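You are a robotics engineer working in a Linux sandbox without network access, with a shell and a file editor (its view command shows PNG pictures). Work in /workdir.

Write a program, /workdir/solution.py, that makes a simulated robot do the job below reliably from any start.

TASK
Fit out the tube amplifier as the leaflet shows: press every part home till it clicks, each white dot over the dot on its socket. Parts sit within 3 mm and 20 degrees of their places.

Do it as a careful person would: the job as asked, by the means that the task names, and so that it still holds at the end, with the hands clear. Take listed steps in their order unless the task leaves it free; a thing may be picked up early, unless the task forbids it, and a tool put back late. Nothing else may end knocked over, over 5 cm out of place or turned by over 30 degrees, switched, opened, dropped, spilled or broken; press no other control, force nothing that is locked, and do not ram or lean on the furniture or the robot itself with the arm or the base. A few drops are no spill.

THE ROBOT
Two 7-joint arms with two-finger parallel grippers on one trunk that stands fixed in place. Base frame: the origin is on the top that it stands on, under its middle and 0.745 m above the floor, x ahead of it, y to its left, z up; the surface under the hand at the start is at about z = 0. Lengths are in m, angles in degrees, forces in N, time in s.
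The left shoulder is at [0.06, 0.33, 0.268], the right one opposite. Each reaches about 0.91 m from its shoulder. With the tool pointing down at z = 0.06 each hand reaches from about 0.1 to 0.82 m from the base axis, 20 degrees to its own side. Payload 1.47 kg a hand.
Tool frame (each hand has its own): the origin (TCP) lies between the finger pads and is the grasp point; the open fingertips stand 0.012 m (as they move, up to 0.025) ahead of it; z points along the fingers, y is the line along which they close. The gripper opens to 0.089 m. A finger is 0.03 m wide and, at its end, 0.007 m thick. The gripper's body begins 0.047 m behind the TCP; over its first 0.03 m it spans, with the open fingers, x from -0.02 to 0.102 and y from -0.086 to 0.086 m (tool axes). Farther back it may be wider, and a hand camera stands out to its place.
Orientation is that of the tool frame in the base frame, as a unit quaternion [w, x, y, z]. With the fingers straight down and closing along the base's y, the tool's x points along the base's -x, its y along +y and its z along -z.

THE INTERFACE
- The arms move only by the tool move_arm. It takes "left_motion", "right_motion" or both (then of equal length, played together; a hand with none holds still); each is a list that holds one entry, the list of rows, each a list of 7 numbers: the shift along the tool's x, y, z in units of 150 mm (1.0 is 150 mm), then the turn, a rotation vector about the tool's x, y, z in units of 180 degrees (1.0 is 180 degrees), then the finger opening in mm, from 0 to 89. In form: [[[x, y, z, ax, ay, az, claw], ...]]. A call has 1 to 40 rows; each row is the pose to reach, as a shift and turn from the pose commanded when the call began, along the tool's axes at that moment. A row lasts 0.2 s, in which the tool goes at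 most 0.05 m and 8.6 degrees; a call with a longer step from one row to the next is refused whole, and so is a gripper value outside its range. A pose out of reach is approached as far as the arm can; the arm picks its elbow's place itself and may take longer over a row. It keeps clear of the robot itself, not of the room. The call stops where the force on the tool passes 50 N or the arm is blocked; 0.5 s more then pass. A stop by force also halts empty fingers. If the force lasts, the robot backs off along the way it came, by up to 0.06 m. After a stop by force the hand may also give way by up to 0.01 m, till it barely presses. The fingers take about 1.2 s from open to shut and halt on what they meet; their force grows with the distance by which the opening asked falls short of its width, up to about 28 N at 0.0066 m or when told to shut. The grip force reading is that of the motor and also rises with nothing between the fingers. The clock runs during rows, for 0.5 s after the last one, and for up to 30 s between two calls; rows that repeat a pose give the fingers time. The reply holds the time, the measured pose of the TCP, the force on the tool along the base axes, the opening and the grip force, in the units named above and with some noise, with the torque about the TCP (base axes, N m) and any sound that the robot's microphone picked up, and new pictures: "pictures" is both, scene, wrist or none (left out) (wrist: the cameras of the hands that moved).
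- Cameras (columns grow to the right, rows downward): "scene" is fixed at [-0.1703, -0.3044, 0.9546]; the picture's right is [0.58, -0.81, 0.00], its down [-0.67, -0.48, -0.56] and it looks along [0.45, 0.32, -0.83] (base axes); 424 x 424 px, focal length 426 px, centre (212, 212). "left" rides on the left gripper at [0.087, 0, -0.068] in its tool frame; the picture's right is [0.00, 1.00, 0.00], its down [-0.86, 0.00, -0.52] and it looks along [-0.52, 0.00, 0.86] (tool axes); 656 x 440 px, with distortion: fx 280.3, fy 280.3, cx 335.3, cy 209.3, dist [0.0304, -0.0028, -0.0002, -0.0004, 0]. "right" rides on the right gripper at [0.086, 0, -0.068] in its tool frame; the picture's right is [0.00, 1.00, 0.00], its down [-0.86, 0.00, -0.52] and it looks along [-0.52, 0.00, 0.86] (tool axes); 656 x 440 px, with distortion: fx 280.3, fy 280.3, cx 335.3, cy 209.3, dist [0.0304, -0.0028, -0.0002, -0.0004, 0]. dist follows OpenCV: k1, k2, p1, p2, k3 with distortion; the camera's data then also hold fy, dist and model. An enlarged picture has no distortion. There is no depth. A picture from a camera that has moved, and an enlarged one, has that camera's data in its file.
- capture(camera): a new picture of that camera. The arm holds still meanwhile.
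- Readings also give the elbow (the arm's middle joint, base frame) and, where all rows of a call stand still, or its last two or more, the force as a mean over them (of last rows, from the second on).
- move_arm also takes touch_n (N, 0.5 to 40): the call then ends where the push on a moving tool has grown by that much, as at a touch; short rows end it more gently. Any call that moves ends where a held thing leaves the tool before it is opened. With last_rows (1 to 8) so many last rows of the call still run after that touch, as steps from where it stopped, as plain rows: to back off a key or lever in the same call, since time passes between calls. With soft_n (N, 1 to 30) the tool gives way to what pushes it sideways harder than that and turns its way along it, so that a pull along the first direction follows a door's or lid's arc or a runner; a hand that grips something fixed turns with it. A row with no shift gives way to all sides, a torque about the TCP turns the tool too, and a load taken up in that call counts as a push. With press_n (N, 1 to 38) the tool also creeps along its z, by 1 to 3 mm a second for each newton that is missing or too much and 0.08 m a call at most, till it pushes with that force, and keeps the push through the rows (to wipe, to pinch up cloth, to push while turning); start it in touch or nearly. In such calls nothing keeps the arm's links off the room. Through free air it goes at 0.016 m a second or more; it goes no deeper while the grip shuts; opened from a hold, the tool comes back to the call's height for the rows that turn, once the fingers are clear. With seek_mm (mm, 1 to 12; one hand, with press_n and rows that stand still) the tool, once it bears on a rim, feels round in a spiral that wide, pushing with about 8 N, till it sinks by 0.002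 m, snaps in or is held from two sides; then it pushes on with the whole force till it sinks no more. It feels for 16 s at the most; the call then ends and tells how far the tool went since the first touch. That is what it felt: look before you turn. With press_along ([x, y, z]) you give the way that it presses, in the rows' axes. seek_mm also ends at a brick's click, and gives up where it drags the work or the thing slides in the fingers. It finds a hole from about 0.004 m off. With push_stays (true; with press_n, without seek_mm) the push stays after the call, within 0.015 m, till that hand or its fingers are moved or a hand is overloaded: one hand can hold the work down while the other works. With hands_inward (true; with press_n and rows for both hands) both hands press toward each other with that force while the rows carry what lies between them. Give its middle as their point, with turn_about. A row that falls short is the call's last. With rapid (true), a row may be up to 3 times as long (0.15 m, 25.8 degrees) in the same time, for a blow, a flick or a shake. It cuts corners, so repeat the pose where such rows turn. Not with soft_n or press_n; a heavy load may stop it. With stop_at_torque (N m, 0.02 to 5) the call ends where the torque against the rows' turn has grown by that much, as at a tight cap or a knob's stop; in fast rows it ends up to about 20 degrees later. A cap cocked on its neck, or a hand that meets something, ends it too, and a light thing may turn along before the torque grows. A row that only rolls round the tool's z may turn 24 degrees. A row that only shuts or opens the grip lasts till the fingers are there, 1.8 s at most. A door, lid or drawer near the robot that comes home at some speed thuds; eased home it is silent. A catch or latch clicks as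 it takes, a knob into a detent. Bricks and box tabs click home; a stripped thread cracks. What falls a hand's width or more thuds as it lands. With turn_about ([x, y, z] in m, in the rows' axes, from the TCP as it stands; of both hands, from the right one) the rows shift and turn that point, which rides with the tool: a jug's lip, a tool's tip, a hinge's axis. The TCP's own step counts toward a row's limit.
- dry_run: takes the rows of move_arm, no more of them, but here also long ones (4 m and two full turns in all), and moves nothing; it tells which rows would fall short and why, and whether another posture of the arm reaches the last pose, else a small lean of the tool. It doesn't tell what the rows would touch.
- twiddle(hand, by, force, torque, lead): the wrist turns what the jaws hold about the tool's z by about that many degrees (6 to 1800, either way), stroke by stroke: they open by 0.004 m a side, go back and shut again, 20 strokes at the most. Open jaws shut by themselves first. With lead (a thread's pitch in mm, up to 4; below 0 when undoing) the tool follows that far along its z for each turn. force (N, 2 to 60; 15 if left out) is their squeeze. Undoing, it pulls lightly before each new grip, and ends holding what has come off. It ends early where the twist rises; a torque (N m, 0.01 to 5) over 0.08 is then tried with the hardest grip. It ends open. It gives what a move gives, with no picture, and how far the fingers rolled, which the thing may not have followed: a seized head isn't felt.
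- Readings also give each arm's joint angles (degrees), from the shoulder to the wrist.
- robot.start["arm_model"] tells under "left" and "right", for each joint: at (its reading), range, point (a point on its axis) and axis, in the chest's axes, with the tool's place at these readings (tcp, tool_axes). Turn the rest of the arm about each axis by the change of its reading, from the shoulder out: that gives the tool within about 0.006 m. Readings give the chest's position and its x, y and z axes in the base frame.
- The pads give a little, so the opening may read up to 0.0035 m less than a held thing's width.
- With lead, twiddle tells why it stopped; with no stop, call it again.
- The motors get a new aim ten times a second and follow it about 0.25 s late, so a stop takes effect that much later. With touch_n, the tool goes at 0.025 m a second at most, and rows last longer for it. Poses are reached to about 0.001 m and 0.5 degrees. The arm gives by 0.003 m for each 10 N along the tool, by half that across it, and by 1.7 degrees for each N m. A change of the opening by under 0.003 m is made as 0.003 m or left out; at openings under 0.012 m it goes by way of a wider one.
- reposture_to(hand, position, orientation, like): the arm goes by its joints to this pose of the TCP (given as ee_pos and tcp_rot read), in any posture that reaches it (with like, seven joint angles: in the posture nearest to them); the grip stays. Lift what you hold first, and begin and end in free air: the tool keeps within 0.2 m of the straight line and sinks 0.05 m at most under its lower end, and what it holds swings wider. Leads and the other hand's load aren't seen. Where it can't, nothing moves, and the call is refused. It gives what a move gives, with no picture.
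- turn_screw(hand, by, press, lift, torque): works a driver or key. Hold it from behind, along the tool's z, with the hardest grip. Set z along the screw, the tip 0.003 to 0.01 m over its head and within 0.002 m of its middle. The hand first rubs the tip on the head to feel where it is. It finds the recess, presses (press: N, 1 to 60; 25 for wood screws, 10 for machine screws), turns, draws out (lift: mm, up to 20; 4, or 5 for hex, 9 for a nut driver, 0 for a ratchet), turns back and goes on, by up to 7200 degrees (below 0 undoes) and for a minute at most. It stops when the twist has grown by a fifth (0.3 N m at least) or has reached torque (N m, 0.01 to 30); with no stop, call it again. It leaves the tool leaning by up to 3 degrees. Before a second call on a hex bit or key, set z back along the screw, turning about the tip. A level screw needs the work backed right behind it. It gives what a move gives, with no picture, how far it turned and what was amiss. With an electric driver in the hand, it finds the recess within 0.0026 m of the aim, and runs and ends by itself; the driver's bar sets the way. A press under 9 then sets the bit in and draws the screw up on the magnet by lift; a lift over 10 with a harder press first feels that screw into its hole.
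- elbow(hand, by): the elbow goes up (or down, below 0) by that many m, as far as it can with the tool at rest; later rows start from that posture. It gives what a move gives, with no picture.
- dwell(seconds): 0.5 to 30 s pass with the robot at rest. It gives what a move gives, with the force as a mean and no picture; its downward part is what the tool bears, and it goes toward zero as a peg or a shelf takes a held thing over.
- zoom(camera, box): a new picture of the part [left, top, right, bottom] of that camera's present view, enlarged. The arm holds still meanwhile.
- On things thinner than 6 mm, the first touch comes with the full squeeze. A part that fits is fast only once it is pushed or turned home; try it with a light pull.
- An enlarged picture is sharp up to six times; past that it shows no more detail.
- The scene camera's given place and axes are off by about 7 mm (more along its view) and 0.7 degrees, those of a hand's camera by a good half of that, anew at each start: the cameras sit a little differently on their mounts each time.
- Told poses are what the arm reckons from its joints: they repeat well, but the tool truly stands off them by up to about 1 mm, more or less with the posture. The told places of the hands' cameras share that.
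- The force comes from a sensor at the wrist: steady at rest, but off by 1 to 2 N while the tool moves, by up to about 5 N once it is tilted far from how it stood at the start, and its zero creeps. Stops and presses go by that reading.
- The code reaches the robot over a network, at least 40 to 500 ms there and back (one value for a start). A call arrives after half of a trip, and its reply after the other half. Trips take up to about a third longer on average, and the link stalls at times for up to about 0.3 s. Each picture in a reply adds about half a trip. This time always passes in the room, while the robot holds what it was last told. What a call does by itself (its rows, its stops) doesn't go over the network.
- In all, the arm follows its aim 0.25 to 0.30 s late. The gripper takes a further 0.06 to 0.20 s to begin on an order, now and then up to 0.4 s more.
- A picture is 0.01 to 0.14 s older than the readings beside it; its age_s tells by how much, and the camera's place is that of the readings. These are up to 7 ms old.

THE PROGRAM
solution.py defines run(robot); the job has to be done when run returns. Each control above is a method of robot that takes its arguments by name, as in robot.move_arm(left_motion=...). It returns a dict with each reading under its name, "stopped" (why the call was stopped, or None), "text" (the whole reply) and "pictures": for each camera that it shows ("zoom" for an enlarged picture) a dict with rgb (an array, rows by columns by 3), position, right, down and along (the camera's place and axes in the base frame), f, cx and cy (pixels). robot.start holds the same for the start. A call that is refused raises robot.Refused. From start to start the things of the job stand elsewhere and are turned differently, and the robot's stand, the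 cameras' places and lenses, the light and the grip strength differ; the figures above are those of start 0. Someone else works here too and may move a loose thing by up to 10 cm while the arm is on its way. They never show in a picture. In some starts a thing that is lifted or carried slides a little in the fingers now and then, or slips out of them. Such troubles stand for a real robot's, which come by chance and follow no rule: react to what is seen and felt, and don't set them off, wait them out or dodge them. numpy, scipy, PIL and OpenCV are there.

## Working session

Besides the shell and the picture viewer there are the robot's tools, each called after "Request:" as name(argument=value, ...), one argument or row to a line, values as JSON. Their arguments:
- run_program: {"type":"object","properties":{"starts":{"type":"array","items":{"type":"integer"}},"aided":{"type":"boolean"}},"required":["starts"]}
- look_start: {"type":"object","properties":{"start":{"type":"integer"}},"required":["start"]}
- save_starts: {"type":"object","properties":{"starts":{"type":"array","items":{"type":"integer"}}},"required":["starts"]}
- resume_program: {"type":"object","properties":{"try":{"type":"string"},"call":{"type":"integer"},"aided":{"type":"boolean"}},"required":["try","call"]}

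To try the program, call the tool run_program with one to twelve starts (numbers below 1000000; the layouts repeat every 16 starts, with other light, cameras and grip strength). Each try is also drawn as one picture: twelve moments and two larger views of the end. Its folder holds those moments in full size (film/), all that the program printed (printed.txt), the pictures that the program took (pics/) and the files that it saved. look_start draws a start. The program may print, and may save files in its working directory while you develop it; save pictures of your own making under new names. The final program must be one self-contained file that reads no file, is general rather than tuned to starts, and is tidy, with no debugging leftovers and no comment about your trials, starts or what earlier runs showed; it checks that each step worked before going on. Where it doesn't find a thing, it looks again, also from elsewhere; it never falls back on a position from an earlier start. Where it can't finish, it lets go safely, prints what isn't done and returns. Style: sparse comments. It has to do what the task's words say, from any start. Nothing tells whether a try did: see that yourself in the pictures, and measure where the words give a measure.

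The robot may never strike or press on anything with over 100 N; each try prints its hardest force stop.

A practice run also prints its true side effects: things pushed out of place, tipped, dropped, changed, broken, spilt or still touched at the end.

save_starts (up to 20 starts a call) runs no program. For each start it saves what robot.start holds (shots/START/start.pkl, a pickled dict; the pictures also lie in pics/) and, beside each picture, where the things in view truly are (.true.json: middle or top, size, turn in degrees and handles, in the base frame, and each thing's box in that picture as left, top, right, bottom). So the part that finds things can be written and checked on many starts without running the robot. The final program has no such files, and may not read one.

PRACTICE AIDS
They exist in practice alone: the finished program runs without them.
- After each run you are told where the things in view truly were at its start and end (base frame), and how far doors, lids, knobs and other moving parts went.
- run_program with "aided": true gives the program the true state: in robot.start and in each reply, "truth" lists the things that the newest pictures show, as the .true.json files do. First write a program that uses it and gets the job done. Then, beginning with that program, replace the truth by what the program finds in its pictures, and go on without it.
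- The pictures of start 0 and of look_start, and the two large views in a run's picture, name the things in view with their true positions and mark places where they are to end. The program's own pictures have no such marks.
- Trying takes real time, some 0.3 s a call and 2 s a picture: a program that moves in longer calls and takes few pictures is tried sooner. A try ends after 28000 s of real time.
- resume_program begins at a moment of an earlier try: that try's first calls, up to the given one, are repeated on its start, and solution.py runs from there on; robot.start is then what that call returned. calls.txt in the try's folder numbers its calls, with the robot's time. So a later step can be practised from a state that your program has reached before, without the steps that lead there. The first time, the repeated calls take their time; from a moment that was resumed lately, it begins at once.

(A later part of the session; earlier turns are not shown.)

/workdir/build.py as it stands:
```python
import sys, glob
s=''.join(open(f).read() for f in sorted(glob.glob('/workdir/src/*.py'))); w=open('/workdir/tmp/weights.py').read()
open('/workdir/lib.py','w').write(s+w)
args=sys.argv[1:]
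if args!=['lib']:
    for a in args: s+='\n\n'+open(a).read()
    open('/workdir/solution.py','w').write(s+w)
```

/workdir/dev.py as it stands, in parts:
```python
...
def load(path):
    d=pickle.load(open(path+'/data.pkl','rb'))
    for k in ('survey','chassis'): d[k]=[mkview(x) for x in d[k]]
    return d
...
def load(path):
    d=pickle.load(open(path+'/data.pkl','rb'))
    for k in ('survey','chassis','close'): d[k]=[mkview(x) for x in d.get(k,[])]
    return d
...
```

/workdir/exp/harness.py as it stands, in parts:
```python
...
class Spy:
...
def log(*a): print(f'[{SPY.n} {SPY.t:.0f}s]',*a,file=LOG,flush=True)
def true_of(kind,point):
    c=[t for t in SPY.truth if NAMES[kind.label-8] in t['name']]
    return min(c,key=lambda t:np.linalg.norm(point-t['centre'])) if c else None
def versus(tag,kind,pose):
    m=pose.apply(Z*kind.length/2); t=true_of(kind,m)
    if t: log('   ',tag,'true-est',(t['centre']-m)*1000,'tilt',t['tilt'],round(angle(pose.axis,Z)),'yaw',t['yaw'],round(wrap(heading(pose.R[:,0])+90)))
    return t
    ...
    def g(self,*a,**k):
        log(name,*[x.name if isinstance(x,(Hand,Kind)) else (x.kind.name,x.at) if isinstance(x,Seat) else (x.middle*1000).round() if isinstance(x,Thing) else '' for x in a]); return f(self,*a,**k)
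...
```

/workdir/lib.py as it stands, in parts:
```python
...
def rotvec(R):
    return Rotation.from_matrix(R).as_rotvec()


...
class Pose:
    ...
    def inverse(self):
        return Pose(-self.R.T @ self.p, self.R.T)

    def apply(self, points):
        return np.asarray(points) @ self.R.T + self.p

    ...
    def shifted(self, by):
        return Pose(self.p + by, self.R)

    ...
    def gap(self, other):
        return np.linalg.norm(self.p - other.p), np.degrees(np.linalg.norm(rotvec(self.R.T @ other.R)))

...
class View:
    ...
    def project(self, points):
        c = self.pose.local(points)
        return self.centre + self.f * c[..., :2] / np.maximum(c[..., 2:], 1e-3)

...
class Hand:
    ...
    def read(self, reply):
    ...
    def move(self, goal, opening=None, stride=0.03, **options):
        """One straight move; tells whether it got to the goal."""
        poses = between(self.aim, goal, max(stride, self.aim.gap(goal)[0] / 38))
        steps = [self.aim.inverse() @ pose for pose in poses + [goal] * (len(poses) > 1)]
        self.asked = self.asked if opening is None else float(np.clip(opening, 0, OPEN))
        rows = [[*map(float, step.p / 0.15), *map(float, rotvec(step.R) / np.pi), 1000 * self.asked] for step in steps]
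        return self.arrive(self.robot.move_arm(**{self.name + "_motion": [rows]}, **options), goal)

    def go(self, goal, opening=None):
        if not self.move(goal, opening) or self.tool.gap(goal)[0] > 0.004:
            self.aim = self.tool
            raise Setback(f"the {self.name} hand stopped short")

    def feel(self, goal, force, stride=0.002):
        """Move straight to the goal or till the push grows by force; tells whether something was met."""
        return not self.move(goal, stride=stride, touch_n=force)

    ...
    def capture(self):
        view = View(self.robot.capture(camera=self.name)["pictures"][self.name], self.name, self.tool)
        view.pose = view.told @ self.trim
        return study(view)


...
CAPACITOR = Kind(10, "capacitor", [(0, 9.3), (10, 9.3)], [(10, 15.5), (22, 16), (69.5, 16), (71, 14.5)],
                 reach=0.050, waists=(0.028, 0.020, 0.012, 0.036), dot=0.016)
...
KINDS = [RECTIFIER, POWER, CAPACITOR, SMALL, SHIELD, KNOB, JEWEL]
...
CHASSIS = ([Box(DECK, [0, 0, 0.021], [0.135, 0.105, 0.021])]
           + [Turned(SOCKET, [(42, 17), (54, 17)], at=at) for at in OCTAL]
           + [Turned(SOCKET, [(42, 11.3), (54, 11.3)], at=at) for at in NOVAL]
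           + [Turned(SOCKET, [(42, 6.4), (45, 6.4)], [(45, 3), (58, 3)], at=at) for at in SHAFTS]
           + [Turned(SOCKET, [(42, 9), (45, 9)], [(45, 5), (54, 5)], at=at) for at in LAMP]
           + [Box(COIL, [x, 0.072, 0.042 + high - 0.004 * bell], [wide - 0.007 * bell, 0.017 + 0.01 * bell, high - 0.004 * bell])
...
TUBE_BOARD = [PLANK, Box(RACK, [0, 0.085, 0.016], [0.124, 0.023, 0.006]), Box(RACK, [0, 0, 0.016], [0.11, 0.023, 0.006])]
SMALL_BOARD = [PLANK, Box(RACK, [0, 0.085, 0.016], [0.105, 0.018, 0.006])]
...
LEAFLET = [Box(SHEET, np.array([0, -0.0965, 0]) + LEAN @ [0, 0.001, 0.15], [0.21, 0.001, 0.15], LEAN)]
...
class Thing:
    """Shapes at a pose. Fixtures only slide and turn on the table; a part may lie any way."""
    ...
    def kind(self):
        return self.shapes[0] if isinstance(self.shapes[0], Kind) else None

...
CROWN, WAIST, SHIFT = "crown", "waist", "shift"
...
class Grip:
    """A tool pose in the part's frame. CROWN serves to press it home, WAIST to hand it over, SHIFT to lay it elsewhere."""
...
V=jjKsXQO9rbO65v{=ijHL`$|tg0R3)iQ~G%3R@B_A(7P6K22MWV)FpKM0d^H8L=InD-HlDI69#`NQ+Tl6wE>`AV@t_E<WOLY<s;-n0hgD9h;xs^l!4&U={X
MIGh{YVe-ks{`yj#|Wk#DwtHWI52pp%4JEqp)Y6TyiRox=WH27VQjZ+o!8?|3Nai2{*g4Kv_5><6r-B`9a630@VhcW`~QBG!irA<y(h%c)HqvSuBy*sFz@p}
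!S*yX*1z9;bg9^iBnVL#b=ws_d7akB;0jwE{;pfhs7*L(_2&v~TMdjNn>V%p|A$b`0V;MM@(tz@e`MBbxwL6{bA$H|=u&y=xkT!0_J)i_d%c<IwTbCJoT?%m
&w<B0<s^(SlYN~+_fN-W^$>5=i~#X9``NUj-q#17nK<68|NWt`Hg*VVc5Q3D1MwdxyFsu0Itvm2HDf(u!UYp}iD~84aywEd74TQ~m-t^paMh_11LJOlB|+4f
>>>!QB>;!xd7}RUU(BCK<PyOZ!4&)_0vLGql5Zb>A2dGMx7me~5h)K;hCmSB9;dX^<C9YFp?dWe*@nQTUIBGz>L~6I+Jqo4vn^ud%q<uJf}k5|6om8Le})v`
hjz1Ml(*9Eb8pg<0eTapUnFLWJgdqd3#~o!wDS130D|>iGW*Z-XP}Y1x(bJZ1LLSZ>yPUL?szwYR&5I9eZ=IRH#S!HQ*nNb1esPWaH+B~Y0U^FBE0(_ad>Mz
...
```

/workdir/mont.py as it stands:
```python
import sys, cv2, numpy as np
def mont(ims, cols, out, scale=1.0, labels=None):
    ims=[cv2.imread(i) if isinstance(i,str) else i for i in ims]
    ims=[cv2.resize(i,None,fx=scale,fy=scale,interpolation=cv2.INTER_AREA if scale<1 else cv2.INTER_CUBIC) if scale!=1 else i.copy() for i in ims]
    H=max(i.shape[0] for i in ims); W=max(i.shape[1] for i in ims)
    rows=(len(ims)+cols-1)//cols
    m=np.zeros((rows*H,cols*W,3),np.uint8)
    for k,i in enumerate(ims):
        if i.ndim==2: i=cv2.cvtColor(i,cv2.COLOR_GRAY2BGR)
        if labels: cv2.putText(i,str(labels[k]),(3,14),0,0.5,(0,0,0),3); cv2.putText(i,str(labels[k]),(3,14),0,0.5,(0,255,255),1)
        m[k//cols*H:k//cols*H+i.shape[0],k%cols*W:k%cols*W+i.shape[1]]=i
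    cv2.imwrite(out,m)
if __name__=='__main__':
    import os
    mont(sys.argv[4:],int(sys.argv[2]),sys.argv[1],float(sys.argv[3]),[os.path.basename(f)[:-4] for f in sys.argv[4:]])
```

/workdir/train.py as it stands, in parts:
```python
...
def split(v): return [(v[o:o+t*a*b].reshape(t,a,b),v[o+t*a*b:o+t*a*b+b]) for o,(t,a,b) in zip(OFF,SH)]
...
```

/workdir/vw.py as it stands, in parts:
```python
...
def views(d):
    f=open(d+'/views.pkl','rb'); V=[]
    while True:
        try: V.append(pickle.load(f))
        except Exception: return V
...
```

```bash
cd /workdir && for s in 48 49 54; do echo == $s; awk '/fetch capacitor/,/fetch small/' runs/020_start$s/log.txt | cut -c1-260 | head -90; done
```

```text
== 48
[353 485s] fetch capacitor
[360 494s]     fixtures [(np.float64(0.63), 326, np.float64(2.8)), (np.float64(0.93), 796, np.float64(0.6)), (np.float64(0.0), 3, np.float64(0.0)), (np.float64(0.34), 40, np.float64(2.1))]
[360 494s] take left [276. 557.  28.] 
[365 503s]     grip waist cost 0.2 lean 1 w 32.0 open 48 F [-0.2  0.7  0.4]
[365 503s]     before true-est [-1.4 -0.2 -1.8] tilt 90 91 yaw 54.0 54
[366 504s]     width 32.5 force [-0.3  0.3  0.8]
[367 506s] pass_over left
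[373 515s]     confirm [ 3.  -1.5  7.8  3.8  1.4 -3.1] 0.52 0.39
[373 515s]     pred true-est [ 0.4  0.2 -1.3] tilt 44 45 yaw 79.0 -180
[375 519s]     grip crown cost 0.0 lean 45 w 32.0 open 48 F [ 0.6  0.  -0.5]
[375 519s]     before true-est [ 0.   0.1 -1.1] tilt 44 45 yaw 79.0 -180
[376 520s]     width 32.8 force [ 0.7 -1.1 -0.6]
[378 524s] inspect right 
[392 540s]     measure [ 0.3  0.1 -1.7  0.8  0.5 -1.7] 0.6 338
[392 540s]     pred true-est [ 0.2  1.1 -0.2] tilt 46 45 yaw -140.0 -40
[392 540s]     dot -98 74
[393 540s] press_home right
[397 548s]     chassis [-0.6  0.9  0. ] 0.66 527
[397 548s]     hover true-est [ 0.1  0.9 -0.9] tilt 1 0 yaw 177.0 177
[398 549s]     seat (-0.11, -0.044) bias [-0.4  0.2 -1.2] tool x 94 chassis 177
[425 576s]     probe
        (0, 0) z 53.9 F [ 0.1 -0.2  0.7] T [30. 50.  0.]
        (1.3, 0) z 53.6 F [-1.9  0.1  0.6] T [ 20. 190.  10.]
        (2.6, 0) z 54.9 F [-0.8  0.2  0.7] T [ 50. 130.   0.]
        (0, 2.6) z 53.8 F [-0.1 -0.5  0.5] T [-40.  40.  10.]
        (0, 1.3) z 53.6 F [ 0.2 -0.3  1. ] T [20. 30. 10.]
        (-1.3, 0) z 53.8 F [1.6 1.6 0.1] T [ 170. -120.    0.]
        (-2.6, 0) z 54.4 F [ 1.1 -0.1  0.8] T [ 50. -30.  10.]
        (0, -2.6) z 55.5 F [ 0.1 -0.2  0.9] T [-20.  40.  10.]
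        (0, -1.3) z 53.4 F [0.7 0.1 0.5] T [60. 30. 10.]
[427 579s]     enter [0. 0. 0.] True 52.9 [ 0.2 -0.5  1.1] [ 0. 20. 10.]
[430 582s]     enter [1.8 0.  0. ] True 53.7 [ 0.  -0.4  0.5] [50. 40. 10.]
[433 586s]     enter [0.9 1.6 0. ] True 54.0 [-0.2 -0.7  0.3] [-50.  50.   0.]
[436 589s]     enter [-0.9  1.6  0. ] True 53.7 [ 0.1 -0.8  0.8] [-30.  20.   0.]
[439 593s]     enter [-1.8  0.   0. ] True 53.0 [ 0.6 -0.2  1. ] [-10.  40.  10.]
[442 596s]     enter [-0.9 -1.6  0. ] False 53.1 [0.  0.  5.6] [30. 10.  0.]
[443 600s]     heard: snap
[443 600s]     push True 44.9 [-5.5 -5.8 27.2]
[446 602s]     home true-est [0.  1.5 1.5] tilt 4 0 yaw 175.0 177
[446 602s] fetch capacitor
[454 613s]     fixtures [(np.float64(0.75), 874, np.float64(1.7)), (np.float64(0.98), 281, np.float64(1.6)), (np.float64(0.28), 187, np.float64(2.8)), (np.float64(0.84), 36, np.float64(2.4))]
[454 613s] take left [361. 291.  20.] 
[459 622s]     grip waist cost 1.1 lean 7 w 32.0 open 42 F [-0.3  0.3  0.8]
[459 622s]     before true-est [-1.2  0.1 -3.3] tilt 90 83 yaw -73.0 105
[460 623s]     width 32.5 force [-0.1  0.4  0.8]
[461 625s] pass_over left
[467 632s]     confirm [-0.5  3.   2.4 -0.2  1.1  7.7] 0.6 0.37
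[467 632s]     pred true-est [ 0.2 -3.  -2.1] tilt 52 45 yaw -7.0 180
[467 632s]     SLID tilt 6.899030240030072 7.0
[467 632s]     SLID [ 0.2 -3.  -2.1]
[469 636s]     grip crown cost 0.0 lean 45 w 32.0 open 48 F [ 0.7  0.1 -0.3]
[469 636s]     before true-est [ 0.  -2.9 -2.1] tilt 52 45 yaw -7.0 -180
[470 638s]     width 34.0 force [ 1.1 -5.9 -0.5]
[472 640s] inspect right 
[486 657s]     measure [ 1.  -0.1 -4.   0.7  0.5 -4. ] 0.58 325
[486 657s]     pred true-est [-1.6 -0.4  0.3] tilt 45 45 yaw 147.0 -41
[486 657s]     dot 166 39
[487 657s] press_home right
[488 660s]    REFUSED reposture_to it found no way there; nothing moved [0.18957453903043348, 0.21067197747559085, 0.2453598661238632] [  77.   16.    0.   94.   -0.   70. -114.] [array([-44., -35.,   0., 134.,   0.,  80., 136.]), array([  32.,  -29.,    7.,  
[488 660s]    REFUSED reposture_to it found no way there; nothing moved [0.18957453903043348, 0.21067197747559085, 0.2953598661238632] [  77.   15.    0.   87.   -0.   78. -114.] [array([-44., -35.,   0., 134.,   0.,  80., 136.]), array([  32.,  -29.,    7.,  
[491 664s] SETBACK the right hand stopped short
[491 664s] press_home right
[491 664s]    REFUSED reposture_to it found no way there; nothing moved [0.18957453903043348, 0.21067197747559085, 0.2453598661238632] [  77.   16.    0.   94.   -0.   70. -114.] [array([-44., -35.,   0., 134.,   0.,  80., 136.]), array([  73.,   16.,    4.,  
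[491 664s]    REFUSED reposture_to it found no way there; nothing moved [0.18957453903043348, 0.21067197747559085, 0.2953598661238632] [  77.   15.    0.   87.   -0.   78. -114.] [array([-44., -35.,   0., 134.,   0.,  80., 136.]), array([  73.,   16.,    4.,  
[494 668s] SETBACK the right hand stopped short
[494 668s] press_home right
[494 668s]    REFUSED reposture_to it found no way there; nothing moved [0.18957453903043348, 0.21067197747559085, 0.2453598661238632] [  77.   16.    0.   94.   -0.   70. -114.] [array([-44., -35.,   0., 134.,   0.,  80., 136.]), array([  73.,   16.,    5.,  
[494 668s]    REFUSED reposture_to it found no way there; nothing moved [0.18957453903043348, 0.21067197747559085, 0.2953598661238632] [  77.   15.    0.   87.   -0.   78. -114.] [array([-44., -35.,   0., 134.,   0.,  80., 136.]), array([  73.,   16.,    5.,  
[497 671s] SETBACK the right hand stopped short
[497 671s] press_home right
[497 671s]    REFUSED reposture_to it found no way there; nothing moved [0.18957453903043348, 0.21067197747559085, 0.2453598661238632] [  77.   16.    0.   94.   -0.   70. -114.] [array([-44., -35.,   0., 134.,   0.,  80., 136.]), array([  72.,   16.,    6.,  
[497 671s]    REFUSED reposture_to it found no way there; nothing moved [0.18957453903043348, 0.21067197747559085, 0.2953598661238632] [  77.   15.    0.   87.   -0.   78. -114.] [array([-44., -35.,   0., 134.,   0.,  80., 136.]), array([  72.,   16.,    6.,  
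[500 674s] SETBACK the right hand stopped short
[500 674s] press_home right
[500 674s]    REFUSED reposture_to it found no way there; nothing moved [0.18957453903043348, 0.21067197747559085, 0.2453598661238632] [  77.   16.    0.   94.   -0.   70. -114.] [array([-44., -35.,   0., 134.,   0.,  80., 136.]), array([  71.,   16.,    6.,  
[500 674s]    REFUSED reposture_to it found no way there; nothing moved [0.18957453903043348, 0.21067197747559085, 0.2953598661238632] [  77.   15.    0.   87.   -0.   78. -114.] [array([-44., -35.,   0., 134.,   0.,  80., 136.]), array([  71.,   16.,    6.,  
[503 677s] SETBACK the right hand stopped short
[503 677s] press_home right
[503 677s]    REFUSED reposture_to it found no way there; nothing moved [0.18957453903043348, 0.21067197747559085, 0.2453598661238632] [  77.   16.    0.   94.   -0.   70. -114.] [array([-44., -35.,   0., 134.,   0.,  80., 136.]), array([  74.,   16.,    3.,  
[503 677s]    REFUSED reposture_to it found no way there; nothing moved [0.18957453903043348, 0.21067197747559085, 0.2953598661238632] [  77.   15.    0.   87.   -0.   78. -114.] [array([-44., -35.,   0., 134.,   0.,  80., 136.]), array([  74.,   16.,    3.,  
[506 680s] SETBACK the right hand stopped short
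[506 680s] press_home right
[506 680s]    REFUSED reposture_to it found no way there; nothing moved [0.18957453903043348, 0.21067197747559085, 0.2453598661238632] [  77.   16.    0.   94.   -0.   70. -114.] [array([-44., -35.,   0., 134.,   0.,  80., 136.]), array([  73.,   16.,    4.,  
[506 680s]    REFUSED reposture_to it found no way there; nothing moved [0.18957453903043348, 0.21067197747559085, 0.2953598661238632] [  77.   15.    0.   87.   -0.   78. -114.] [array([-44., -35.,   0., 134.,   0.,  80., 136.]), array([  73.,   16.,    4.,  
[509 684s] SETBACK the right hand stopped short
[509 684s] GIVE UP capacitor
[509 684s] set_down right
[510 685s]     heard: thud
[510 685s] fetch small tube
== 49
[400 756s] fetch capacitor
[406 768s]     fixtures [(np.float64(0.78), 357, np.float64(0.9)), (np.float64(0.63), 40, np.float64(0.8)), (np.float64(0.97), 712, np.float64(0.9)), (np.float64(0.38), 39, np.float64(3.6))]
[406 768s] take left [313. 529.  66.] 
[409 774s] SETBACK the capacitor has moved
[410 777s] fetch capacitor
[416 788s]     fixtures [(np.float64(0.68), 347, np.float64(0.4)), (np.float64(0.76), 24, np.float64(1.7)), (np.float64(0.98), 741, np.float64(0.6)), (np.float64(0.51), 56, np.float64(2.4))]
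[416 788s] SETBACK the capacitor is not where it was
[416 788s] fetch capacitor
[422 797s]     fixtures [(np.float64(0.69), 403, np.float64(0.7)), (np.float64(0.76), 41, np.float64(2.7)), (np.float64(0.98), 738, np.float64(0.7)), (np.float64(0.5), 23, np.float64(2.7))]
[422 797s] take left [289. 520.  27.] 
[427 810s]     grip waist cost 1.1 lean 15 w 32.0 open 42 F [ 0.3  0.5 -0.3]
[427 810s]     before true-est [-0.2  1.2 -1.2] tilt 90 89 yaw 20.0 19
[428 812s]     width 32.8 force [ 0.4  0.6 -0.4]
[429 815s] pass_over left
[435 827s]     confirm [ 1.2  0.2 -1.1  1.2 -1.1 -0.2] 0.42 0.45
[435 827s]     pred true-est [-0.5 -0.7  0.4] tilt 46 45 yaw 143.0 -180
[437 833s]     grip crown cost 0.0 lean 45 w 32.0 open 48 F [-0.2  0.1  0.7]
[437 833s]     before true-est [-1.  -0.9 -0.1] tilt 46 45 yaw 143.0 -180
[438 835s]     width 33.2 force [-0.2 -0.4  0.8]
[440 839s] inspect right 
[454 863s]     measure [ 0.6 -0.9 -1.2 -1.8  0.8 -1.1] 0.72 413
[454 863s]     pred true-est [ 0.1 -1.4 -0.6] tilt 45 45 yaw -74.0 -41
[454 863s]     dot -43 94
[455 863s] press_home right
[459 872s]     chassis [ 1.1 -0.5  0. ] 0.76 400
[459 872s]     hover true-est [ 0.5 -1.   0.7] tilt 1 0 yaw -94.0 -90
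[460 874s]     seat (0.11, -0.044) bias [-0.1 -0.1  0.3] tool x 133 chassis -91
[487 915s]     probe
        (0, 0) z 54.2 F [0.1 0.6 0.1] T [-30. -80.  10.]
        (1.3, 0) z 54.5 F [ 0.   0.1 -0.4] T [-10. -30.   0.]
        (2.6, 0) z 55.2 F [-0.8  0.1 -0.4] T [-50. -10.   0.]
        (0, 2.6) z 55.9 F [-0.4 -0.3  0.2] T [  0. -40.   0.]
        (0, 1.3) z 54.5 F [-0.4 -0.1 -0.1] T [  0. -50.  10.]
        (-1.3, 0) z 56.0 F [-0.5 -0.4  0. ] T [-10. -40.  10.]
        (-2.6, 0) z 56.0 F [-0.4  0.1  0.2] T [-100.  -20.   10.]
        (0, -2.6) z 54.2 F [-0.2  0.3  0.3] T [ 60. -80. -10.]
        (0, -1.3) z 54.3 F [-0.2  0.3  0.3] T [  10. -100.    0.]
[489 919s]     enter [0. 0. 0.] True 53.7 [0.2 0.2 0.3] [ 40. -60.  10.]
[492 924s]     enter [1.8 0.  0. ] True 54.0 [-0.8 -0.4  0.6] [-10. -60.  10.]
[495 928s]     enter [0.9 1.6 0. ] True 53.7 [-0.6 -0.3  0.6] [-10. -30.  10.]
[498 933s]     enter [-0.9  1.6  0. ] False 53.7 [-0.8 -1.   5.2] [-90. -30. -10.]
[509 947s]     heard: snap
[510 949s]     push True 52.9:7/2 52.4:10/3 51.3:10/3 51.0:14/4 50.6:17/6 50.4:18/6 50.1:20/7 49.9:22/7 49.5:24/7 48.6:26/8 45.2:22/8
[513 952s]     home true-est [-0.7  2.5  1.5] tilt 5 0 yaw -95.0 -91
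[513 952s] fetch capacitor
[519 964s]     fixtures [(np.float64(0.79), 350, np.float64(0.9)), (np.float64(0.71), 34, np.float64(0.9)), (np.float64(0.97), 719, np.float64(0.4)), (np.float64(0.28), 42, np.float64(2.4))]
[519 964s] take left [334. 535.  49.] 
[524 974s]     grip crown cost 0.0 lean 3 w 32.0 open 48 F [ 0.6  0.6 -0.4]
[524 974s]     before true-est [ 0.5 -0.6 -0.3] tilt 0 2 yaw -68.0 -69
[525 976s]     width 32.4 force [0.7 0.6 0. ]
[526 979s] inspect left
[542 1009s]     measure [ 2.6  0.6  2.  -1.6 -0.7  2.1] 0.49 257
[542 1009s]     pred true-est [-0.9  0.8 -1.8] tilt 43 45 yaw 77.0 82
[542 1009s]     SLID [-0.9  0.8 -1.8]
[542 1009s]     dot 0 113
[543 1009s] press_home left
[547 1020s]     chassis [0.1 0.3 0. ] 0.84 399
[547 1020s]     hover true-est [-0.   1.4  1. ] tilt 2 0 yaw -89.0 -90
[548 1022s]     seat (-0.11, -0.044) bias [ 0.4 -0.2  0.1] tool x -30 chassis -91
[575 1060s]     probe
        (0, 0) z 55.7 F [0.2 0.6 1.3] T [-20.  10. -10.]
        (1.3, 0) z 55.4 F [-0.5 -0.3  1.3] T [-10.  50.   0.]
        (2.6, 0) z 56.2 F [-0.7 -1.2  0.3] T [-80.  40. -10.]
        (0, 2.6) z 57.0 F [0.  0.  0.7] T [10. 20.  0.]
        (0, 1.3) z 56.5 F [ 0.1 -0.1  0.9] T [10. 30.  0.]
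        (-1.3, 0) z 56.5 F [ 0.5 -0.1  0.7] T [ 0. 70.  0.]
        (-2.6, 0) z 56.5 F [0.1 0.2 0.7] T [-30.  40. -20.]
        (0, -2.6) z 55.5 F [0.7 0.6 0.2] T [-10.  40.   0.]
        (0, -1.3) z 56.5 F [0.  0.  0.7] T [-10.  80.   0.]
[577 1064s]     enter [0. 0. 0.] True 55.3 [ 1.3 -1.2  1.5] [-100.  -20.  -10.]
[580 1068s]     enter [1.8 0.  0. ] True 55.2 [-0.7  0.2  1.7] [20. 80.  0.]
[583 1072s]     enter [0.9 1.6 0. ] True 55.0 [-0.3 -0.5  0.3] [-40.  60. -10.]
[586 1077s]     enter [-0.9  1.6  0. ] True 54.7 [ 0.5 -0.3  1.2] [-30.  20.   0.]
[589 1082s]     enter [-1.8  0.   0. ] True 55.5 [1.  1.2 0.4] [ 50. -20.   0.]
[592 1086s]     enter [-0.9 -1.6  0. ] True 56.4 [0.1 0.  1. ] [ 20. 100. -10.]
[595 1090s]     enter [ 0.9 -1.6  0. ] True 55.0 [-0.2  0.6  0.9] [10. 60.  0.]
[613 1114s]     push False 55.8:-0/0 55.3:2/1 54.7:5/2 54.8:9/4 53.9:8/3 53.4:11/4 52.8:13/4 51.7:14/4 51.4:17/3 50.8:18/3 50.7:19/2 50.3:21/1 50.0:22/2 49.6:24/2 49.3:26/2 48.5:28/2
[616 1118s]     unsnapped true-est [ 4.3 -3.5  3.5] tilt 9 0 yaw -88.0 -91
[618 1125s]     thumb False False [ 7.4 -3.6  7.4] [-0.3  1.   2.9]
[620 1126s]     home true-est [ 7.3 -4.5  5.5] tilt 15 0 yaw -88.0 -91
[620 1126s] fetch small tube
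== 54
[419 587s] fetch capacitor
[425 596s]     fixtures [(np.float64(0.81), 206, np.float64(3.0)), (np.float64(0.77), 30, np.float64(4.7)), (np.float64(0.94), 608, np.float64(0.6)), (np.float64(0.57), 6, np.float64(0.3))]
[425 596s] take left [281. 444.  50.] 
[430 604s]     grip crown cost 0.0 lean 1 w 32.0 open 48 F [-0.1  0.5  0.5]
[430 604s]     before true-est [ 0.3  0.6 -1.3] tilt 0 1 yaw -71.0 -76
[431 605s]     width 32.8 force [-0.5  0.2  0.5]
[432 607s] inspect left
[448 629s]     measure [ 0.9 -0.4  4.5 -1.6 -0.2  4.5] 0.55 293
[448 629s]     pred true-est [-0.3 -1.8 -0.8] tilt 45 45 yaw 103.0 93
[448 629s]     SLID [-0.3 -1.8 -0.8]
[448 629s]     dot 10 111
[449 629s] press_home left
[453 638s]     chassis [-0.3  0.2  0. ] 0.75 327
[453 638s]     hover true-est [-1.1 -0.  -0.5] tilt 2 0 yaw -96.0 -92
[454 639s]     seat (0.11, -0.044) bias [ 0.1 -0.1 -0.4] tool x -56 chassis -91
[481 670s]     probe
        (0, 0) z 53.6 F [ 0.2  0.1 -0.1] T [ 30. -40. -10.]
        (1.3, 0) z 54.1 F [0.  0.2 0.5] T [-40.  20.  10.]
        (2.6, 0) z 54.0 F [-0.1  0.7  0. ] T [-30.  80.   0.]
        (0, 2.6) z 53.2 F [-0.1 -0.1  0.4] T [-50.  10.   0.]
        (0, 1.3) z 53.5 F [-0.1  0.2  0.6] T [ 10.  40. -10.]
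        (-1.3, 0) z 53.3 F [0.4 0.9 0.2] T [-30.  10. -10.]
        (-2.6, 0) z 54.3 F [0.7 0.4 0.7] T [-10.  20.   0.]
        (0, -2.6) z 55.3 F [0.1 0.1 0.6] T [-10.  30.   0.]
        (0, -1.3) z 53.7 F [0.3 0.7 0.1] T [  0.  50. -10.]
[483 672s]     enter [0. 0. 0.] True 52.8 [0.1 0.5 0.5] [0. 0. 0.]
[486 676s]     enter [1.8 0.  0. ] True 52.7 [-0.2 -0.2  0.6] [-70.  10.  10.]
[489 680s]     enter [0.9 1.6 0. ] True 52.8 [ 0.1 -0.3  0.9] [-90.  10.  10.]
[492 683s]     enter [-0.9  1.6  0. ] True 52.6 [0.3 0.4 0.1] [-40.  10.   0.]
[495 687s]     enter [-1.8  0.   0. ] True 53.0 [2.4 0.9 0.4] [  40. -160.    0.]
[498 690s]     enter [-0.9 -1.6  0. ] True 53.2 [ 0.   0.9 -0.1] [ 50. -10. -10.]
[501 694s]     enter [ 0.9 -1.6  0. ] True 53.6 [0.  0.5 0.5] [10. 30.  0.]
[503 698s]     push False 47.9 [-0.2  0.8  0.8]
[506 701s]     unsnapped true-est [ 2.8 -4.3  3.5] tilt 9 0 yaw -93.0 -91
[508 708s]     thumb False False [ 4.6 -9.4  7.1] [-0.8  1.6  3.4]
[510 708s]     home true-est [ 4.8 -7.3  4.5] tilt 15 0 yaw -93.0 -91
[510 708s] fetch capacitor
[517 718s]     fixtures [(np.float64(0.35), 215, np.float64(2.5)), (np.float64(0.0), 0, np.float64(0.0)), (np.float64(0.96), 660, np.float64(0.9)), (np.float64(0.0), 0, np.float64(0.0))]
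[517 718s] take left [510. 317.  18.] 
[522 727s]     grip waist cost 0.2 lean 3 w 32.0 open 48 F [-0.1  0.5  0.1]
[522 727s]     before true-est [-0.6 -0.7 -1.7] tilt 90 93 yaw -42.0 138
[523 728s]     width 32.4 force [0.1 0.4 0.1]
[524 730s] pass_over left
[530 741s]     confirm [-0.5  0.1  4.8 -0.3  0.   0.1] 0.51 0.35
[530 741s]     pred true-est [-0.9 -1.1 -1.6] tilt 42 45 yaw 172.0 -180
[530 741s]     SLID tilt -3.1605119952222225 -3.0
[530 741s]     SLID [-0.9 -1.1 -1.6]
[532 745s]     grip crown cost 0.0 lean 45 w 32.0 open 48 F [ 0.6 -0.4  0.7]
[532 745s]     before true-est [-1.  -0.9 -1.1] tilt 42 45 yaw 172.0 -180
[533 747s]     width 32.8 force [ 0.4 -0.2  1. ]
[535 750s] inspect right 
[549 767s]     measure [-0.1  1.6 -0.2 -0.7  0.5 -0.2] 0.59 327
[549 767s]     pred true-est [ 1.3  0.5 -0.5] tilt 47 45 yaw -33.0 -40
[549 767s]     dot -9 142
[550 767s] press_home right
[554 775s]     chassis [0.6 0.6 0. ] 0.6 335
[554 775s]     hover true-est [ 0.8 -1.  -0.2] tilt 2 0 yaw -93.0 -92
[555 776s]     seat (-0.11, -0.044) bias [-0.  -0.3 -0.7] tool x 98 chassis -91
[582 806s]     probe
        (0, 0) z 54.1 F [-0.2  0.   0.2] T [-30.   0.  10.]
        (1.3, 0) z 55.1 F [ 0.1 -0.7 -0.1] T [  0. -10.   0.]
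        (2.6, 0) z 53.8 F [-2.2  0.   0.2] T [  0. 140. -10.]
        (0, 2.6) z 54.1 F [-1.9 -0.5  0.9] T [-40. 110.   0.]
        (0, 1.3) z 53.6 F [-0.5 -0.3  0.5] T [20. 10.  0.]
        (-1.3, 0) z 53.5 F [1.9 0.4 0. ] T [ 80. -90.   0.]
        (-2.6, 0) z 55.5 F [-0.1 -0.7  0.3] T [30. 10. 10.]
        (0, -2.6) z 53.9 F [0.  1.4 0.9] T [120.  30.  10.]
        (0, -1.3) z 54.1 F [1.8 2.2 0. ] T [190. -80.   0.]
[584 809s]     enter [0. 0. 0.] False 53.0 [ 1.4 -0.3  5.4] [ -10. -140.    0.]
[585 813s]     push False 43.9 [ 0.3 -0.3  0.2]
[588 816s]     unsnapped true-est [-0.8  2.7  1.5] tilt 6 0 yaw -93.0 -91
[590 822s]     thumb False False [4.1 1.2 2.7] [-0.4 -1.   1.8]
[592 823s]     home true-est [1.2 2.7 1.5] tilt 6 0 yaw -92.0 -91
[592 823s] fetch small tube
```

```bash
cd /workdir && export OMP_NUM_THREADS=1 && cat > bg.py <<'E'
import sys, subprocess
subprocess.Popen(sys.argv[2:],stdout=open(sys.argv[1],'w'),stderr=subprocess.STDOUT,stdin=subprocess.DEVNULL,start_new_session=True)
E
python3 bg.py tmp/net5.log nice -n 10 python3 train.py net5 tmp/net4.npy 60000 0.004 "[('a*',1),('b*',1)]"; sleep 30; cat tmp/net5.log; ls runs | tail -30; ls shots; grep -n -A12 "press_home" runs/020_start54/log.txt | tail -30 | cut -c1-200
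```

```text
50 [0.5747 0.1002 0.0708 0.0654] 6
010_start0
011_start0
012_start0
013_start0
014_start0
015_start32
015_start33
015_start34
015_start35
015_start36
015_start37
015_start38
015_start39
016_start40
016_start41
016_start42
016_start43
016_start44
016_start45
016_start46
016_start47
017_start0
017_start1
018_start0
018_start1
019_start1
020_start48
020_start49
020_start51
020_start54
0
1
10
11
12
13
14
15
16
17
18
19
2
20
21
22
23
24
25
26
27
28
29
3
30
31
37
4
44
45
46
5
6
7
8
9
1229-[3382 5195s]     fixtures [(np.float64(0.58), 352, np.float64(0.3)), (np.float64(0.97), 321, np.float64(0.5)), (np.float64(0.0), 0, np.float64(0.0)), (np.float64(0.0), 0, np.float64(0.0))]
1230-[3382 5195s] take right [ 238. -141.   19.] 
--
1243:[3413 5244s] press_home left
1244-[3417 5252s]     chassis [ 2.3 -0.6  0. ] 0.45 461
1245-[3417 5252s]     hover true-est [-1.7  1.  -0.2] tilt 1 0 yaw -28.0 119
1246-[3418 5253s]     seat (0.055, -0.082) bias [-0.3 -0.2 -0.3] tool x 179 chassis -91
1247-[3420 5256s]     enter [0. 0. 0.] False 49.8 [-0.3  0.   0.3] [-10. -80. -10.]
1248-[3421 5258s]     heard: snap
1249-[3421 5258s]     push True 47.6 [ 0.1  0.5 -1.2]
1250-[3424 5261s]     home true-est [-0.6 -0.3  2.5] tilt 0 0 yaw -27.0 -91
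1251-[3424 5261s] fetch pilot jewel
1252-[3432 5270s]     fixtures [(np.float64(0.46), 60, np.float64(0.4)), (np.float64(0.0), 0, np.float64(0.0)), (np.float64(0.98), 585, np.float64(0.1)), (np.float64(0.0), 0, np.float64(0.0))]
1253-[3432 5270s] take left [194. 333.  20.] 
1254-[3438 5283s]     grip shift cost 4.7 lean 19 w 19.0 open 35 F [0.  1.2 1. ]
1255-[3438 5283s]     before true-est [-0.6  0.1 -0.8] tilt 0 7 yaw -16.0 -60
--
1269:[3471 5336s] press_home left
1270-[3475 5344s]     chassis [2.4 0.5 0. ] 0.35 354
1271-[3475 5344s]     hover true-est [-2.2  0.3  0.8] tilt 7 0 yaw 160.0 149
1272-[3476 5345s]     seat (0.11, -0.085) bias [ 0.  -0.1 -0.4] tool x -152 chassis -91
1273-[3503 5372s]     probe
1274-        (0, 0) z 56.7 F [ 0.   0.1 -0.2] T [-10.  10. -10.]
1275-        (1.3, 0) z 57.2 F [-2.5  0.3  1.1] T [20. 70.  0.]
1276-        (2.6, 0) z 56.8 F [-3.1  0.   1.3] T [60. 90. 20.]
1277-        (0, 2.6) z 57.3 F [-0.7 -0.6  0.7] T [ 60. -10.  10.]
1278-        (0, 1.3) z 49.7 F [-0.3 -2.8  0.9] T [-30.  10.   0.]
1279-        (-1.3, 0) z 55.3 F [ 0.1 -0.3 -0.1] T [70. 10. 20.]
1280-        (-2.6, 0) z 57.3 F [ 0.1 -0.1  0.9] T [ 50. -50.   0.]
1281-        (0, -2.6) z 57.2 F [-0.4  0.2  0.9] T [10. 20.  0.]
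```

Request:
save_starts(
  starts=[48,49,54],
)

```text
shots/48: start.pkl, pics/000_scene.true.json, pics/000_right.true.json, pics/000_left.true.json
shots/49: start.pkl, pics/000_scene.true.json, pics/000_right.true.json, pics/000_left.true.json
shots/54: start.pkl, pics/000_scene.true.json, pics/000_right.true.json, pics/000_left.true.json
```

```bash
cd /workdir && cat > exp/res.py <<'E'
def resumed(robot,run,call,cls=None):
    """a Job in the state that the run had at its last picture up to that call"""
    global SPY
    import sys; sys.path.insert(0,'/workdir'); import vw
    n=int(run.split('start')[-1]); s=pickle.load(open(f'/workdir/shots/{n}/start.pkl','rb')); now=robot.start
    SPY=Spy(robot); SPY.start=s; J=SPY.job=(cls or Job)(SPY); V=[v for v in vw.views('/workdir/runs/'+run) if v['n']<=call]; r=V[-1]
    for h,(tool,w,held) in zip(J.hands,r['hands']):
        if 'left_ee_pos' in now: h.read(now)
        else: h.read(SPY.dwell(seconds=.5))
        h.aim=h.tool; h.asked=0 if held else h.width; v=[v for v in V if v['hand']==h.name][-1]; h.trim=Pose(*v['told']).inverse()@Pose(*v['pose'])
        if held: h.held=Thing([KINDS[held[0]-8]],Pose(*held[1])); h.grip=Grip(0,CROWN,Pose(),h.width,h.width+.016)
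    J.bench.fixtures=[Thing([CHASSIS,TUBE_BOARD,SMALL_BOARD,LEAFLET][k],Pose(*P)) for k,P in r['fixtures']]; J.bench.loose=[Thing([KINDS[l-8]],Pose(*P)) for l,P in r['loose']]
    for s,d in zip(J.bench.seats,r['done']): s.done=d
    return J
def zoomed(hand,point,size,name):
    v=hand.capture(); u=v.project(point); box=[int(u[0]-size*1.5),int(u[1]-size),int(u[0]+size*1.5),int(u[1]+size)]
    r=SPY.zoom(camera=hand.name,box=box); p=r['pictures']['zoom']; cv2.imwrite(name+'.png',p['rgb'][...,::-1]); pickle.dump(p,open(name+'.pkl','wb'))
E
cat > exp/c1.py <<'E'
def run(robot):
    try:
        J=resumed(robot,'020_start48',397); L,R=J.hands; hand=R; kind=CAPACITOR; seat=[s for s in J.bench.seats if s.at==(-.11,-.044)][0]
        home=J.bench.home(seat); goal=home@hand.held.pose.inverse(); log('goal',goal.p*1000,goal.gap(hand.tool)); versus('hover',kind,hand.tool@hand.held.pose)
        goal=Pose(goal.p,hand.tool.R); zoomed(hand,home.p+Z*.015,45,'z0')
        lift=Z*(kind.rim-kind.home+.0035); hand.go(goal.shifted(lift)); bias=hand.aim.p-hand.tool.p; g=goal.shifted(bias); F0,T0=hand.force,hand.torque
        foot=lambda:(hand.tool.p[2]-goal.p[2]+kind.home)*1000
        zoomed(hand,home.p+Z*.01,40,'z1')
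        for y in np.arange(-3,3.1,1):
            out=[]
            for x in np.arange(-3,3.1,1):
                v=np.array([x,y,0])/1000; hand.move(g.shifted(v+lift)); met=hand.feel(g.shifted(v+Z*.003),3,.0007); out.append(f'{foot():.1f}{" " if met else "*"}({(hand.force-F0)[0]:.0f},{(hand.force-F0)[1]:.0f})')
                hand.move(hand.aim.shifted(Z*.002))
            log(y,' '.join(out))
        hand.move(g.shifted(lift)); versus('hover',kind,hand.tool@hand.held.pose); zoomed(hand,home.p+Z*.01,40,'z2')
        hand.feel(g,3,.001)
        r=SPY.move_arm(right_motion=[[[0,0,0,0,0,0,0]]*5],press_n=25,seek_mm=4); hand.read(r); log(r['text']); log(foot(),(hand.tool.p-goal.p)*1000); versus('seek',kind,hand.tool@hand.held.pose)
        zoomed(hand,home.p+Z*.01,40,'z3')
    except Exception: log(traceback.format_exc())
E
python3 build.py exp/harness.py exp/res.py exp/c1.py
```

```text
(no output)
```

Request:
resume_program(
  try="020_start48",
  call=397,
  aided=true,
)

```text
start 48: the program ran to its end; ended at 742 s after 159 calls; force stops 0; side effects: ta can1 is still touched; picture: runs/022_start48/film.png
truly, at the start (base frame, m): tube amplifier chassis middle [0.297, 0.16, 0.059], turned 177.0 degrees; black power tube middle [0.42, 0.554, 0.06], turned -82.0 degrees; black power tube middle [0.37, 0.578, 0.024], turned 15.0 degrees; black power tube middle [0.42, 0.422, 0.06], turned -60.0 degrees; black power tube middle [0.262, 0.341, 0.026], turned -132.0 degrees; brown rectifier tube middle [0.266, 0.47, 0.029], turned 137.0 degrees; blue capacitor middle [0.275, 0.557, 0.026], turned 54.0 degrees; blue capacitor middle [0.36, 0.291, 0.016], turned -73.0 degrees; small radio tube middle [0.347, -0.285, 0.02], turned -171.0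 degrees; tube shield middle [0.331, -0.049, 0.024], turned -7.0 degrees; small radio tube middle [0.367, -0.119, 0.021], turned 121.0 degrees; tube shield middle [0.464, -0.132, 0.024], turned 8.0 degrees; small radio tube middle [0.285, -0.13, 0.021], turned 150.0 degrees; tube shield middle [0.572, -0.269, 0.014], turned 2.0 degrees; amplifier knob middle [0.22, -0.156, 0.019], turned -129.0 degrees; amplifier knob middle [0.271, -0.028, 0.019], turned -24.0 degrees
truly, at the end (base frame, m): tube amplifier chassis middle [0.297, 0.16, 0.059], turned 177.0 degrees; black power tube middle [0.404, 0.145, 0.094], turned 174.0 degrees; black power tube middle [0.189, 0.158, 0.095], turned -130.0 degrees; black power tube middle [0.241, 0.155, 0.094], turned 173.0 degrees; black power tube middle [0.353, 0.148, 0.094], turned 177.0 degrees; brown rectifier tube middle [0.297, 0.152, 0.099], turned -178.0 degrees; blue capacitor middle [0.41, 0.193, 0.085], turned 175.0 degrees; blue capacitor middle [0.36, 0.291, 0.016], turned -73.0 degrees; small radio tube middle [0.347, -0.285, 0.02], turned -171.0 degrees; tube shield middle [0.331, -0.049, 0.024], turned -7.0 degrees; small radio tube middle [0.367, -0.119, 0.021], turned 121.0 degrees; tube shield middle [0.464, -0.132, 0.024], turned 8.0 degrees; small radio tube middle [0.285, -0.13, 0.021], turned 150.0 degrees; tube shield middle [0.572, -0.269, 0.014], turned 2.0 degrees; amplifier knob middle [0.22, -0.156, 0.019], turned -129.0 degrees; amplifier knob middle [0.271, -0.028, 0.019], turned -24.0 degrees
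```

```bash
cd /workdir; cat runs/022_start48/log.txt | cut -c1-400; python3 mont.py tmp/m.png 2 1 runs/022_start48/z[0-3].png
```

```text
[0 0s] goal [410.  197.6 120.6] (np.float64(0.03310490837844177), np.float64(0.2270419959674048))
[0 0s]     hover true-est [-0.1 -0.  -0.6] tilt 1 0 yaw 177.0 177
[26 572s] -3.0 55.2 (1,1) 55.4 (1,1) 55.2 (0,2) 54.4 (0,1) 54.9 (-1,1) 54.8 (-1,0) 55.1 (-1,1)
[47 598s] -2.0 54.5 (1,0) 54.6 (1,-0) 54.6 (1,0) 54.3 (0,0) 54.7 (-0,0) 54.3 (-1,0) 56.3 (-0,1)
[68 623s] -1.0 54.4 (1,0) 54.8 (1,0) 54.5 (0,-0) 54.7 (0,0) 54.6 (-0,0) 54.7 (-0,0) 56.1 (0,0)
[89 647s] 0.0 54.5 (2,1) 54.4 (1,0) 54.6 (1,-0) 54.5 (1,0) 55.3 (-0,0) 54.9 (-0,0) 55.9 (0,1)
[110 673s] 1.0 54.8 (2,1) 54.5 (1,0) 55.0 (0,0) 54.3 (0,0) 54.0 (-1,0) 53.6 (-2,0) 55.5 (0,1)
[131 699s] 2.0 55.4 (0,0) 54.0 (2,1) 53.8 (1,0) 54.2 (1,1) 53.6 (0,0) 54.2 (-1,0) 55.2 (-0,0)
[152 726s] 3.0 54.3 (1,0) 53.6 (1,0) 53.7 (1,0) 53.3 (0,1) 53.4 (-0,0) 54.1 (-1,-0) 54.5 (-1,0)
[153 727s]     hover true-est [-0.1 -1.   1.4] tilt 4 0 yaw 176.0 177
[157 742s]    STOPPED stopped in row 5 (right hand): it sank and bears again, or is held from two sides; the commanded pose is now the measured one
[157 742s] time_s: 742.0
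left_ee_pos: [0.2796, 0.5401, 0.3098]
left_tcp_rot: [-0.001, 0.001, 1.0, -0.002]
left_contact_force: [-0.6, 0.7, 0.6]
left_mean force: [-0.4, 0.74, 0.61]
left_moment: [-0.11, -0.06, -0.03]
left_grip_width: 0.0884
left_grip_force: 0.1
left_joint angles: [-44.0, -34.3, 0.2, 134.2, 0.2, 80.3, 136.1]
left_elbow: [-0.028, 0.2451, 0.54]
right_ee_pos: [0.4109, 0.1904, 0.122]
right_tcp_rot: [-0.006, 0.679, 0.734, 0.001]
right_contact_force: [0.3, 0.4, -0.4]
right_mean force: [-0.5, 1.22, 7.84]
right_moment: [0.03, -0.01, -0.02]
right_grip_width: 0.0325
right_grip_force: 27.9
right_joint angles: [51.9, 36.3, 5.2, 83.9, -2.8, 59.7, -37.0]
right_elbow: [0.1891, -0.1572, 0.473]
right joints allow a turn about the tool's z of: [230.0, -150.0]
the right tool went since the first touch: [0.0012, -0.0074, -0.0069]
chest position: [0.0001, -0.0, 0.2679]
chest axes: [[1.0, 0.0, 0.0], [0.0, 1.0, 0.0], [0.0, 0.0, 1.0]]
stopped in row 5 (right hand): it sank and bears again, or is held from two sides; the commanded pose is now the measured one
[157 742s] 47.40078252058379 [ 0.9 -7.2  1.4]
[157 742s]     seek true-est [-0.6  2.3  2.1] tilt 7 1 yaw 175.0 177
```

View /workdir/tmp/m.png

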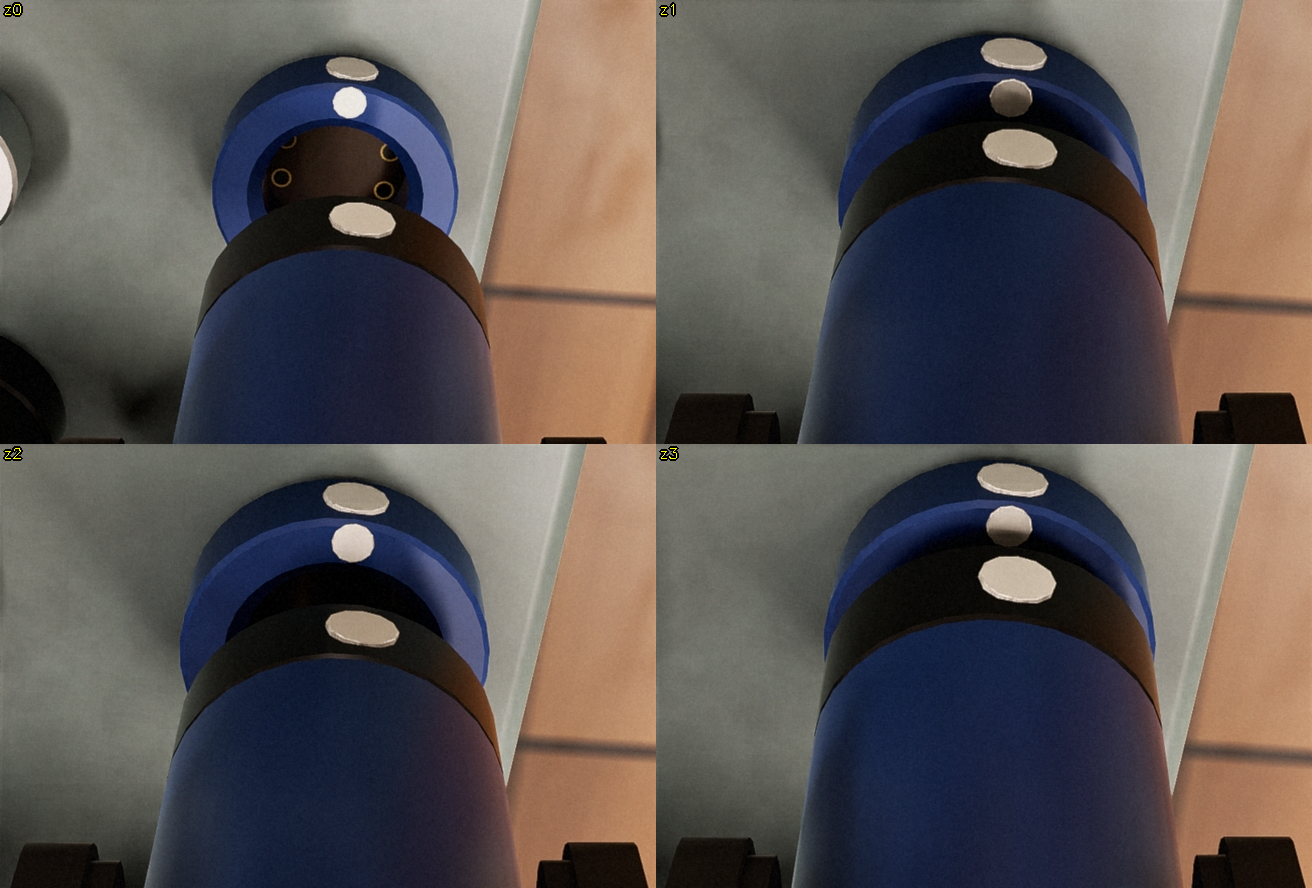

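```bash
cd /workdir && cat > exp/c1.py <<'E'
def run(robot):
    try:
        J=resumed(robot,'020_start48',397); L,R=J.hands; hand=R; kind=CAPACITOR; seat=[s for s in J.bench.seats if s.at==(-.11,-.044)][0]
        home=J.bench.home(seat); goal=home@hand.held.pose.inverse()
        goal=Pose(goal.p,hand.tool.R)
        lift=Z*(kind.rim-kind.home+.0035); hand.go(goal.shifted(lift)); bias=hand.aim.p-hand.tool.p; g=goal.shifted(bias); F0,T0=hand.force,hand.torque
        foot=lambda:(hand.tool.p[2]-goal.p[2]+kind.home)*1000
        hand.move(g.shifted(lift))
        for k in range(22):
            hand.move(hand.aim.shifted(-Z*.0015)); t=true_of(kind,hand.tool.p)
            log(f'cmd {(hand.aim.p[2]-g.p[2]+kind.home)*1000:.1f} z {foot():.1f}',(hand.tool.p-goal.p)[:2]*1000,np.degrees(rotvec(hand.tool.R@goal.R.T)),'F',hand.force-F0,'T',(hand.torque-T0)*100,(t['centre']-home.apply(Z*kind.length/2))*1000,t['tilt'])
            if k%2: hand.capture()
            if hand.snapped: break
        zoomed(hand,home.p+Z*.01,40,'z3'); versus('end',kind,home); log(hand.snapped,hand.force)
    except Exception: log(traceback.format_exc())
E
python3 build.py exp/harness.py exp/res.py exp/c1.py
```

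```text
(no output)
```

Request:
resume_program(
  try="020_start48",
  call=397,
  aided=true,
)

```text
start 48: the program ran to its end; ended at 568 s after 37 calls; force stops 0; side effects: ta can1 is still touched; picture: runs/023_start48/film.png
truly, at the start (base frame, m): tube amplifier chassis middle [0.297, 0.16, 0.059], turned 177.0 degrees; black power tube middle [0.42, 0.554, 0.06], turned -82.0 degrees; black power tube middle [0.37, 0.578, 0.024], turned 15.0 degrees; black power tube middle [0.42, 0.422, 0.06], turned -60.0 degrees; black power tube middle [0.262, 0.341, 0.026], turned -132.0 degrees; brown rectifier tube middle [0.266, 0.47, 0.029], turned 137.0 degrees; blue capacitor middle [0.275, 0.557, 0.026], turned 54.0 degrees; blue capacitor middle [0.36, 0.291, 0.016], turned -73.0 degrees; small radio tube middle [0.347, -0.285, 0.02], turned -171.0 degrees; tube shield middle [0.331, -0.049, 0.024], turned -7.0 degrees; small radio tube middle [0.367, -0.119, 0.021], turned 121.0 degrees; tube shield middle [0.464, -0.132, 0.024], turned 8.0 degrees; small radio tube middle [0.285, -0.13, 0.021], turned 150.0 degrees; tube shield middle [0.572, -0.269, 0.014], turned 2.0 degrees; amplifier knob middle [0.22, -0.156, 0.019], turned -129.0 degrees; amplifier knob middle [0.271, -0.028, 0.019], turned -24.0 degrees
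truly, at the end (base frame, m): tube amplifier chassis middle [0.297, 0.16, 0.059], turned 177.0 degrees; black power tube middle [0.404, 0.145, 0.094], turned 174.0 degrees; black power tube middle [0.189, 0.158, 0.095], turned -130.0 degrees; black power tube middle [0.241, 0.155, 0.094], turned 173.0 degrees; black power tube middle [0.353, 0.148, 0.094], turned 177.0 degrees; brown rectifier tube middle [0.297, 0.152, 0.099], turned -178.0 degrees; blue capacitor middle [0.41, 0.203, 0.084], turned 175.0 degrees; blue capacitor middle [0.36, 0.291, 0.016], turned -73.0 degrees; small radio tube middle [0.347, -0.285, 0.02], turned -171.0 degrees; tube shield middle [0.331, -0.049, 0.024], turned -7.0 degrees; small radio tube middle [0.367, -0.119, 0.021], turned 121.0 degrees; tube shield middle [0.464, -0.132, 0.024], turned 8.0 degrees; small radio tube middle [0.285, -0.13, 0.021], turned 150.0 degrees; tube shield middle [0.572, -0.269, 0.014], turned 2.0 degrees; amplifier knob middle [0.22, -0.156, 0.019], turned -129.0 degrees; amplifier knob middle [0.271, -0.028, 0.019], turned -24.0 degrees
```

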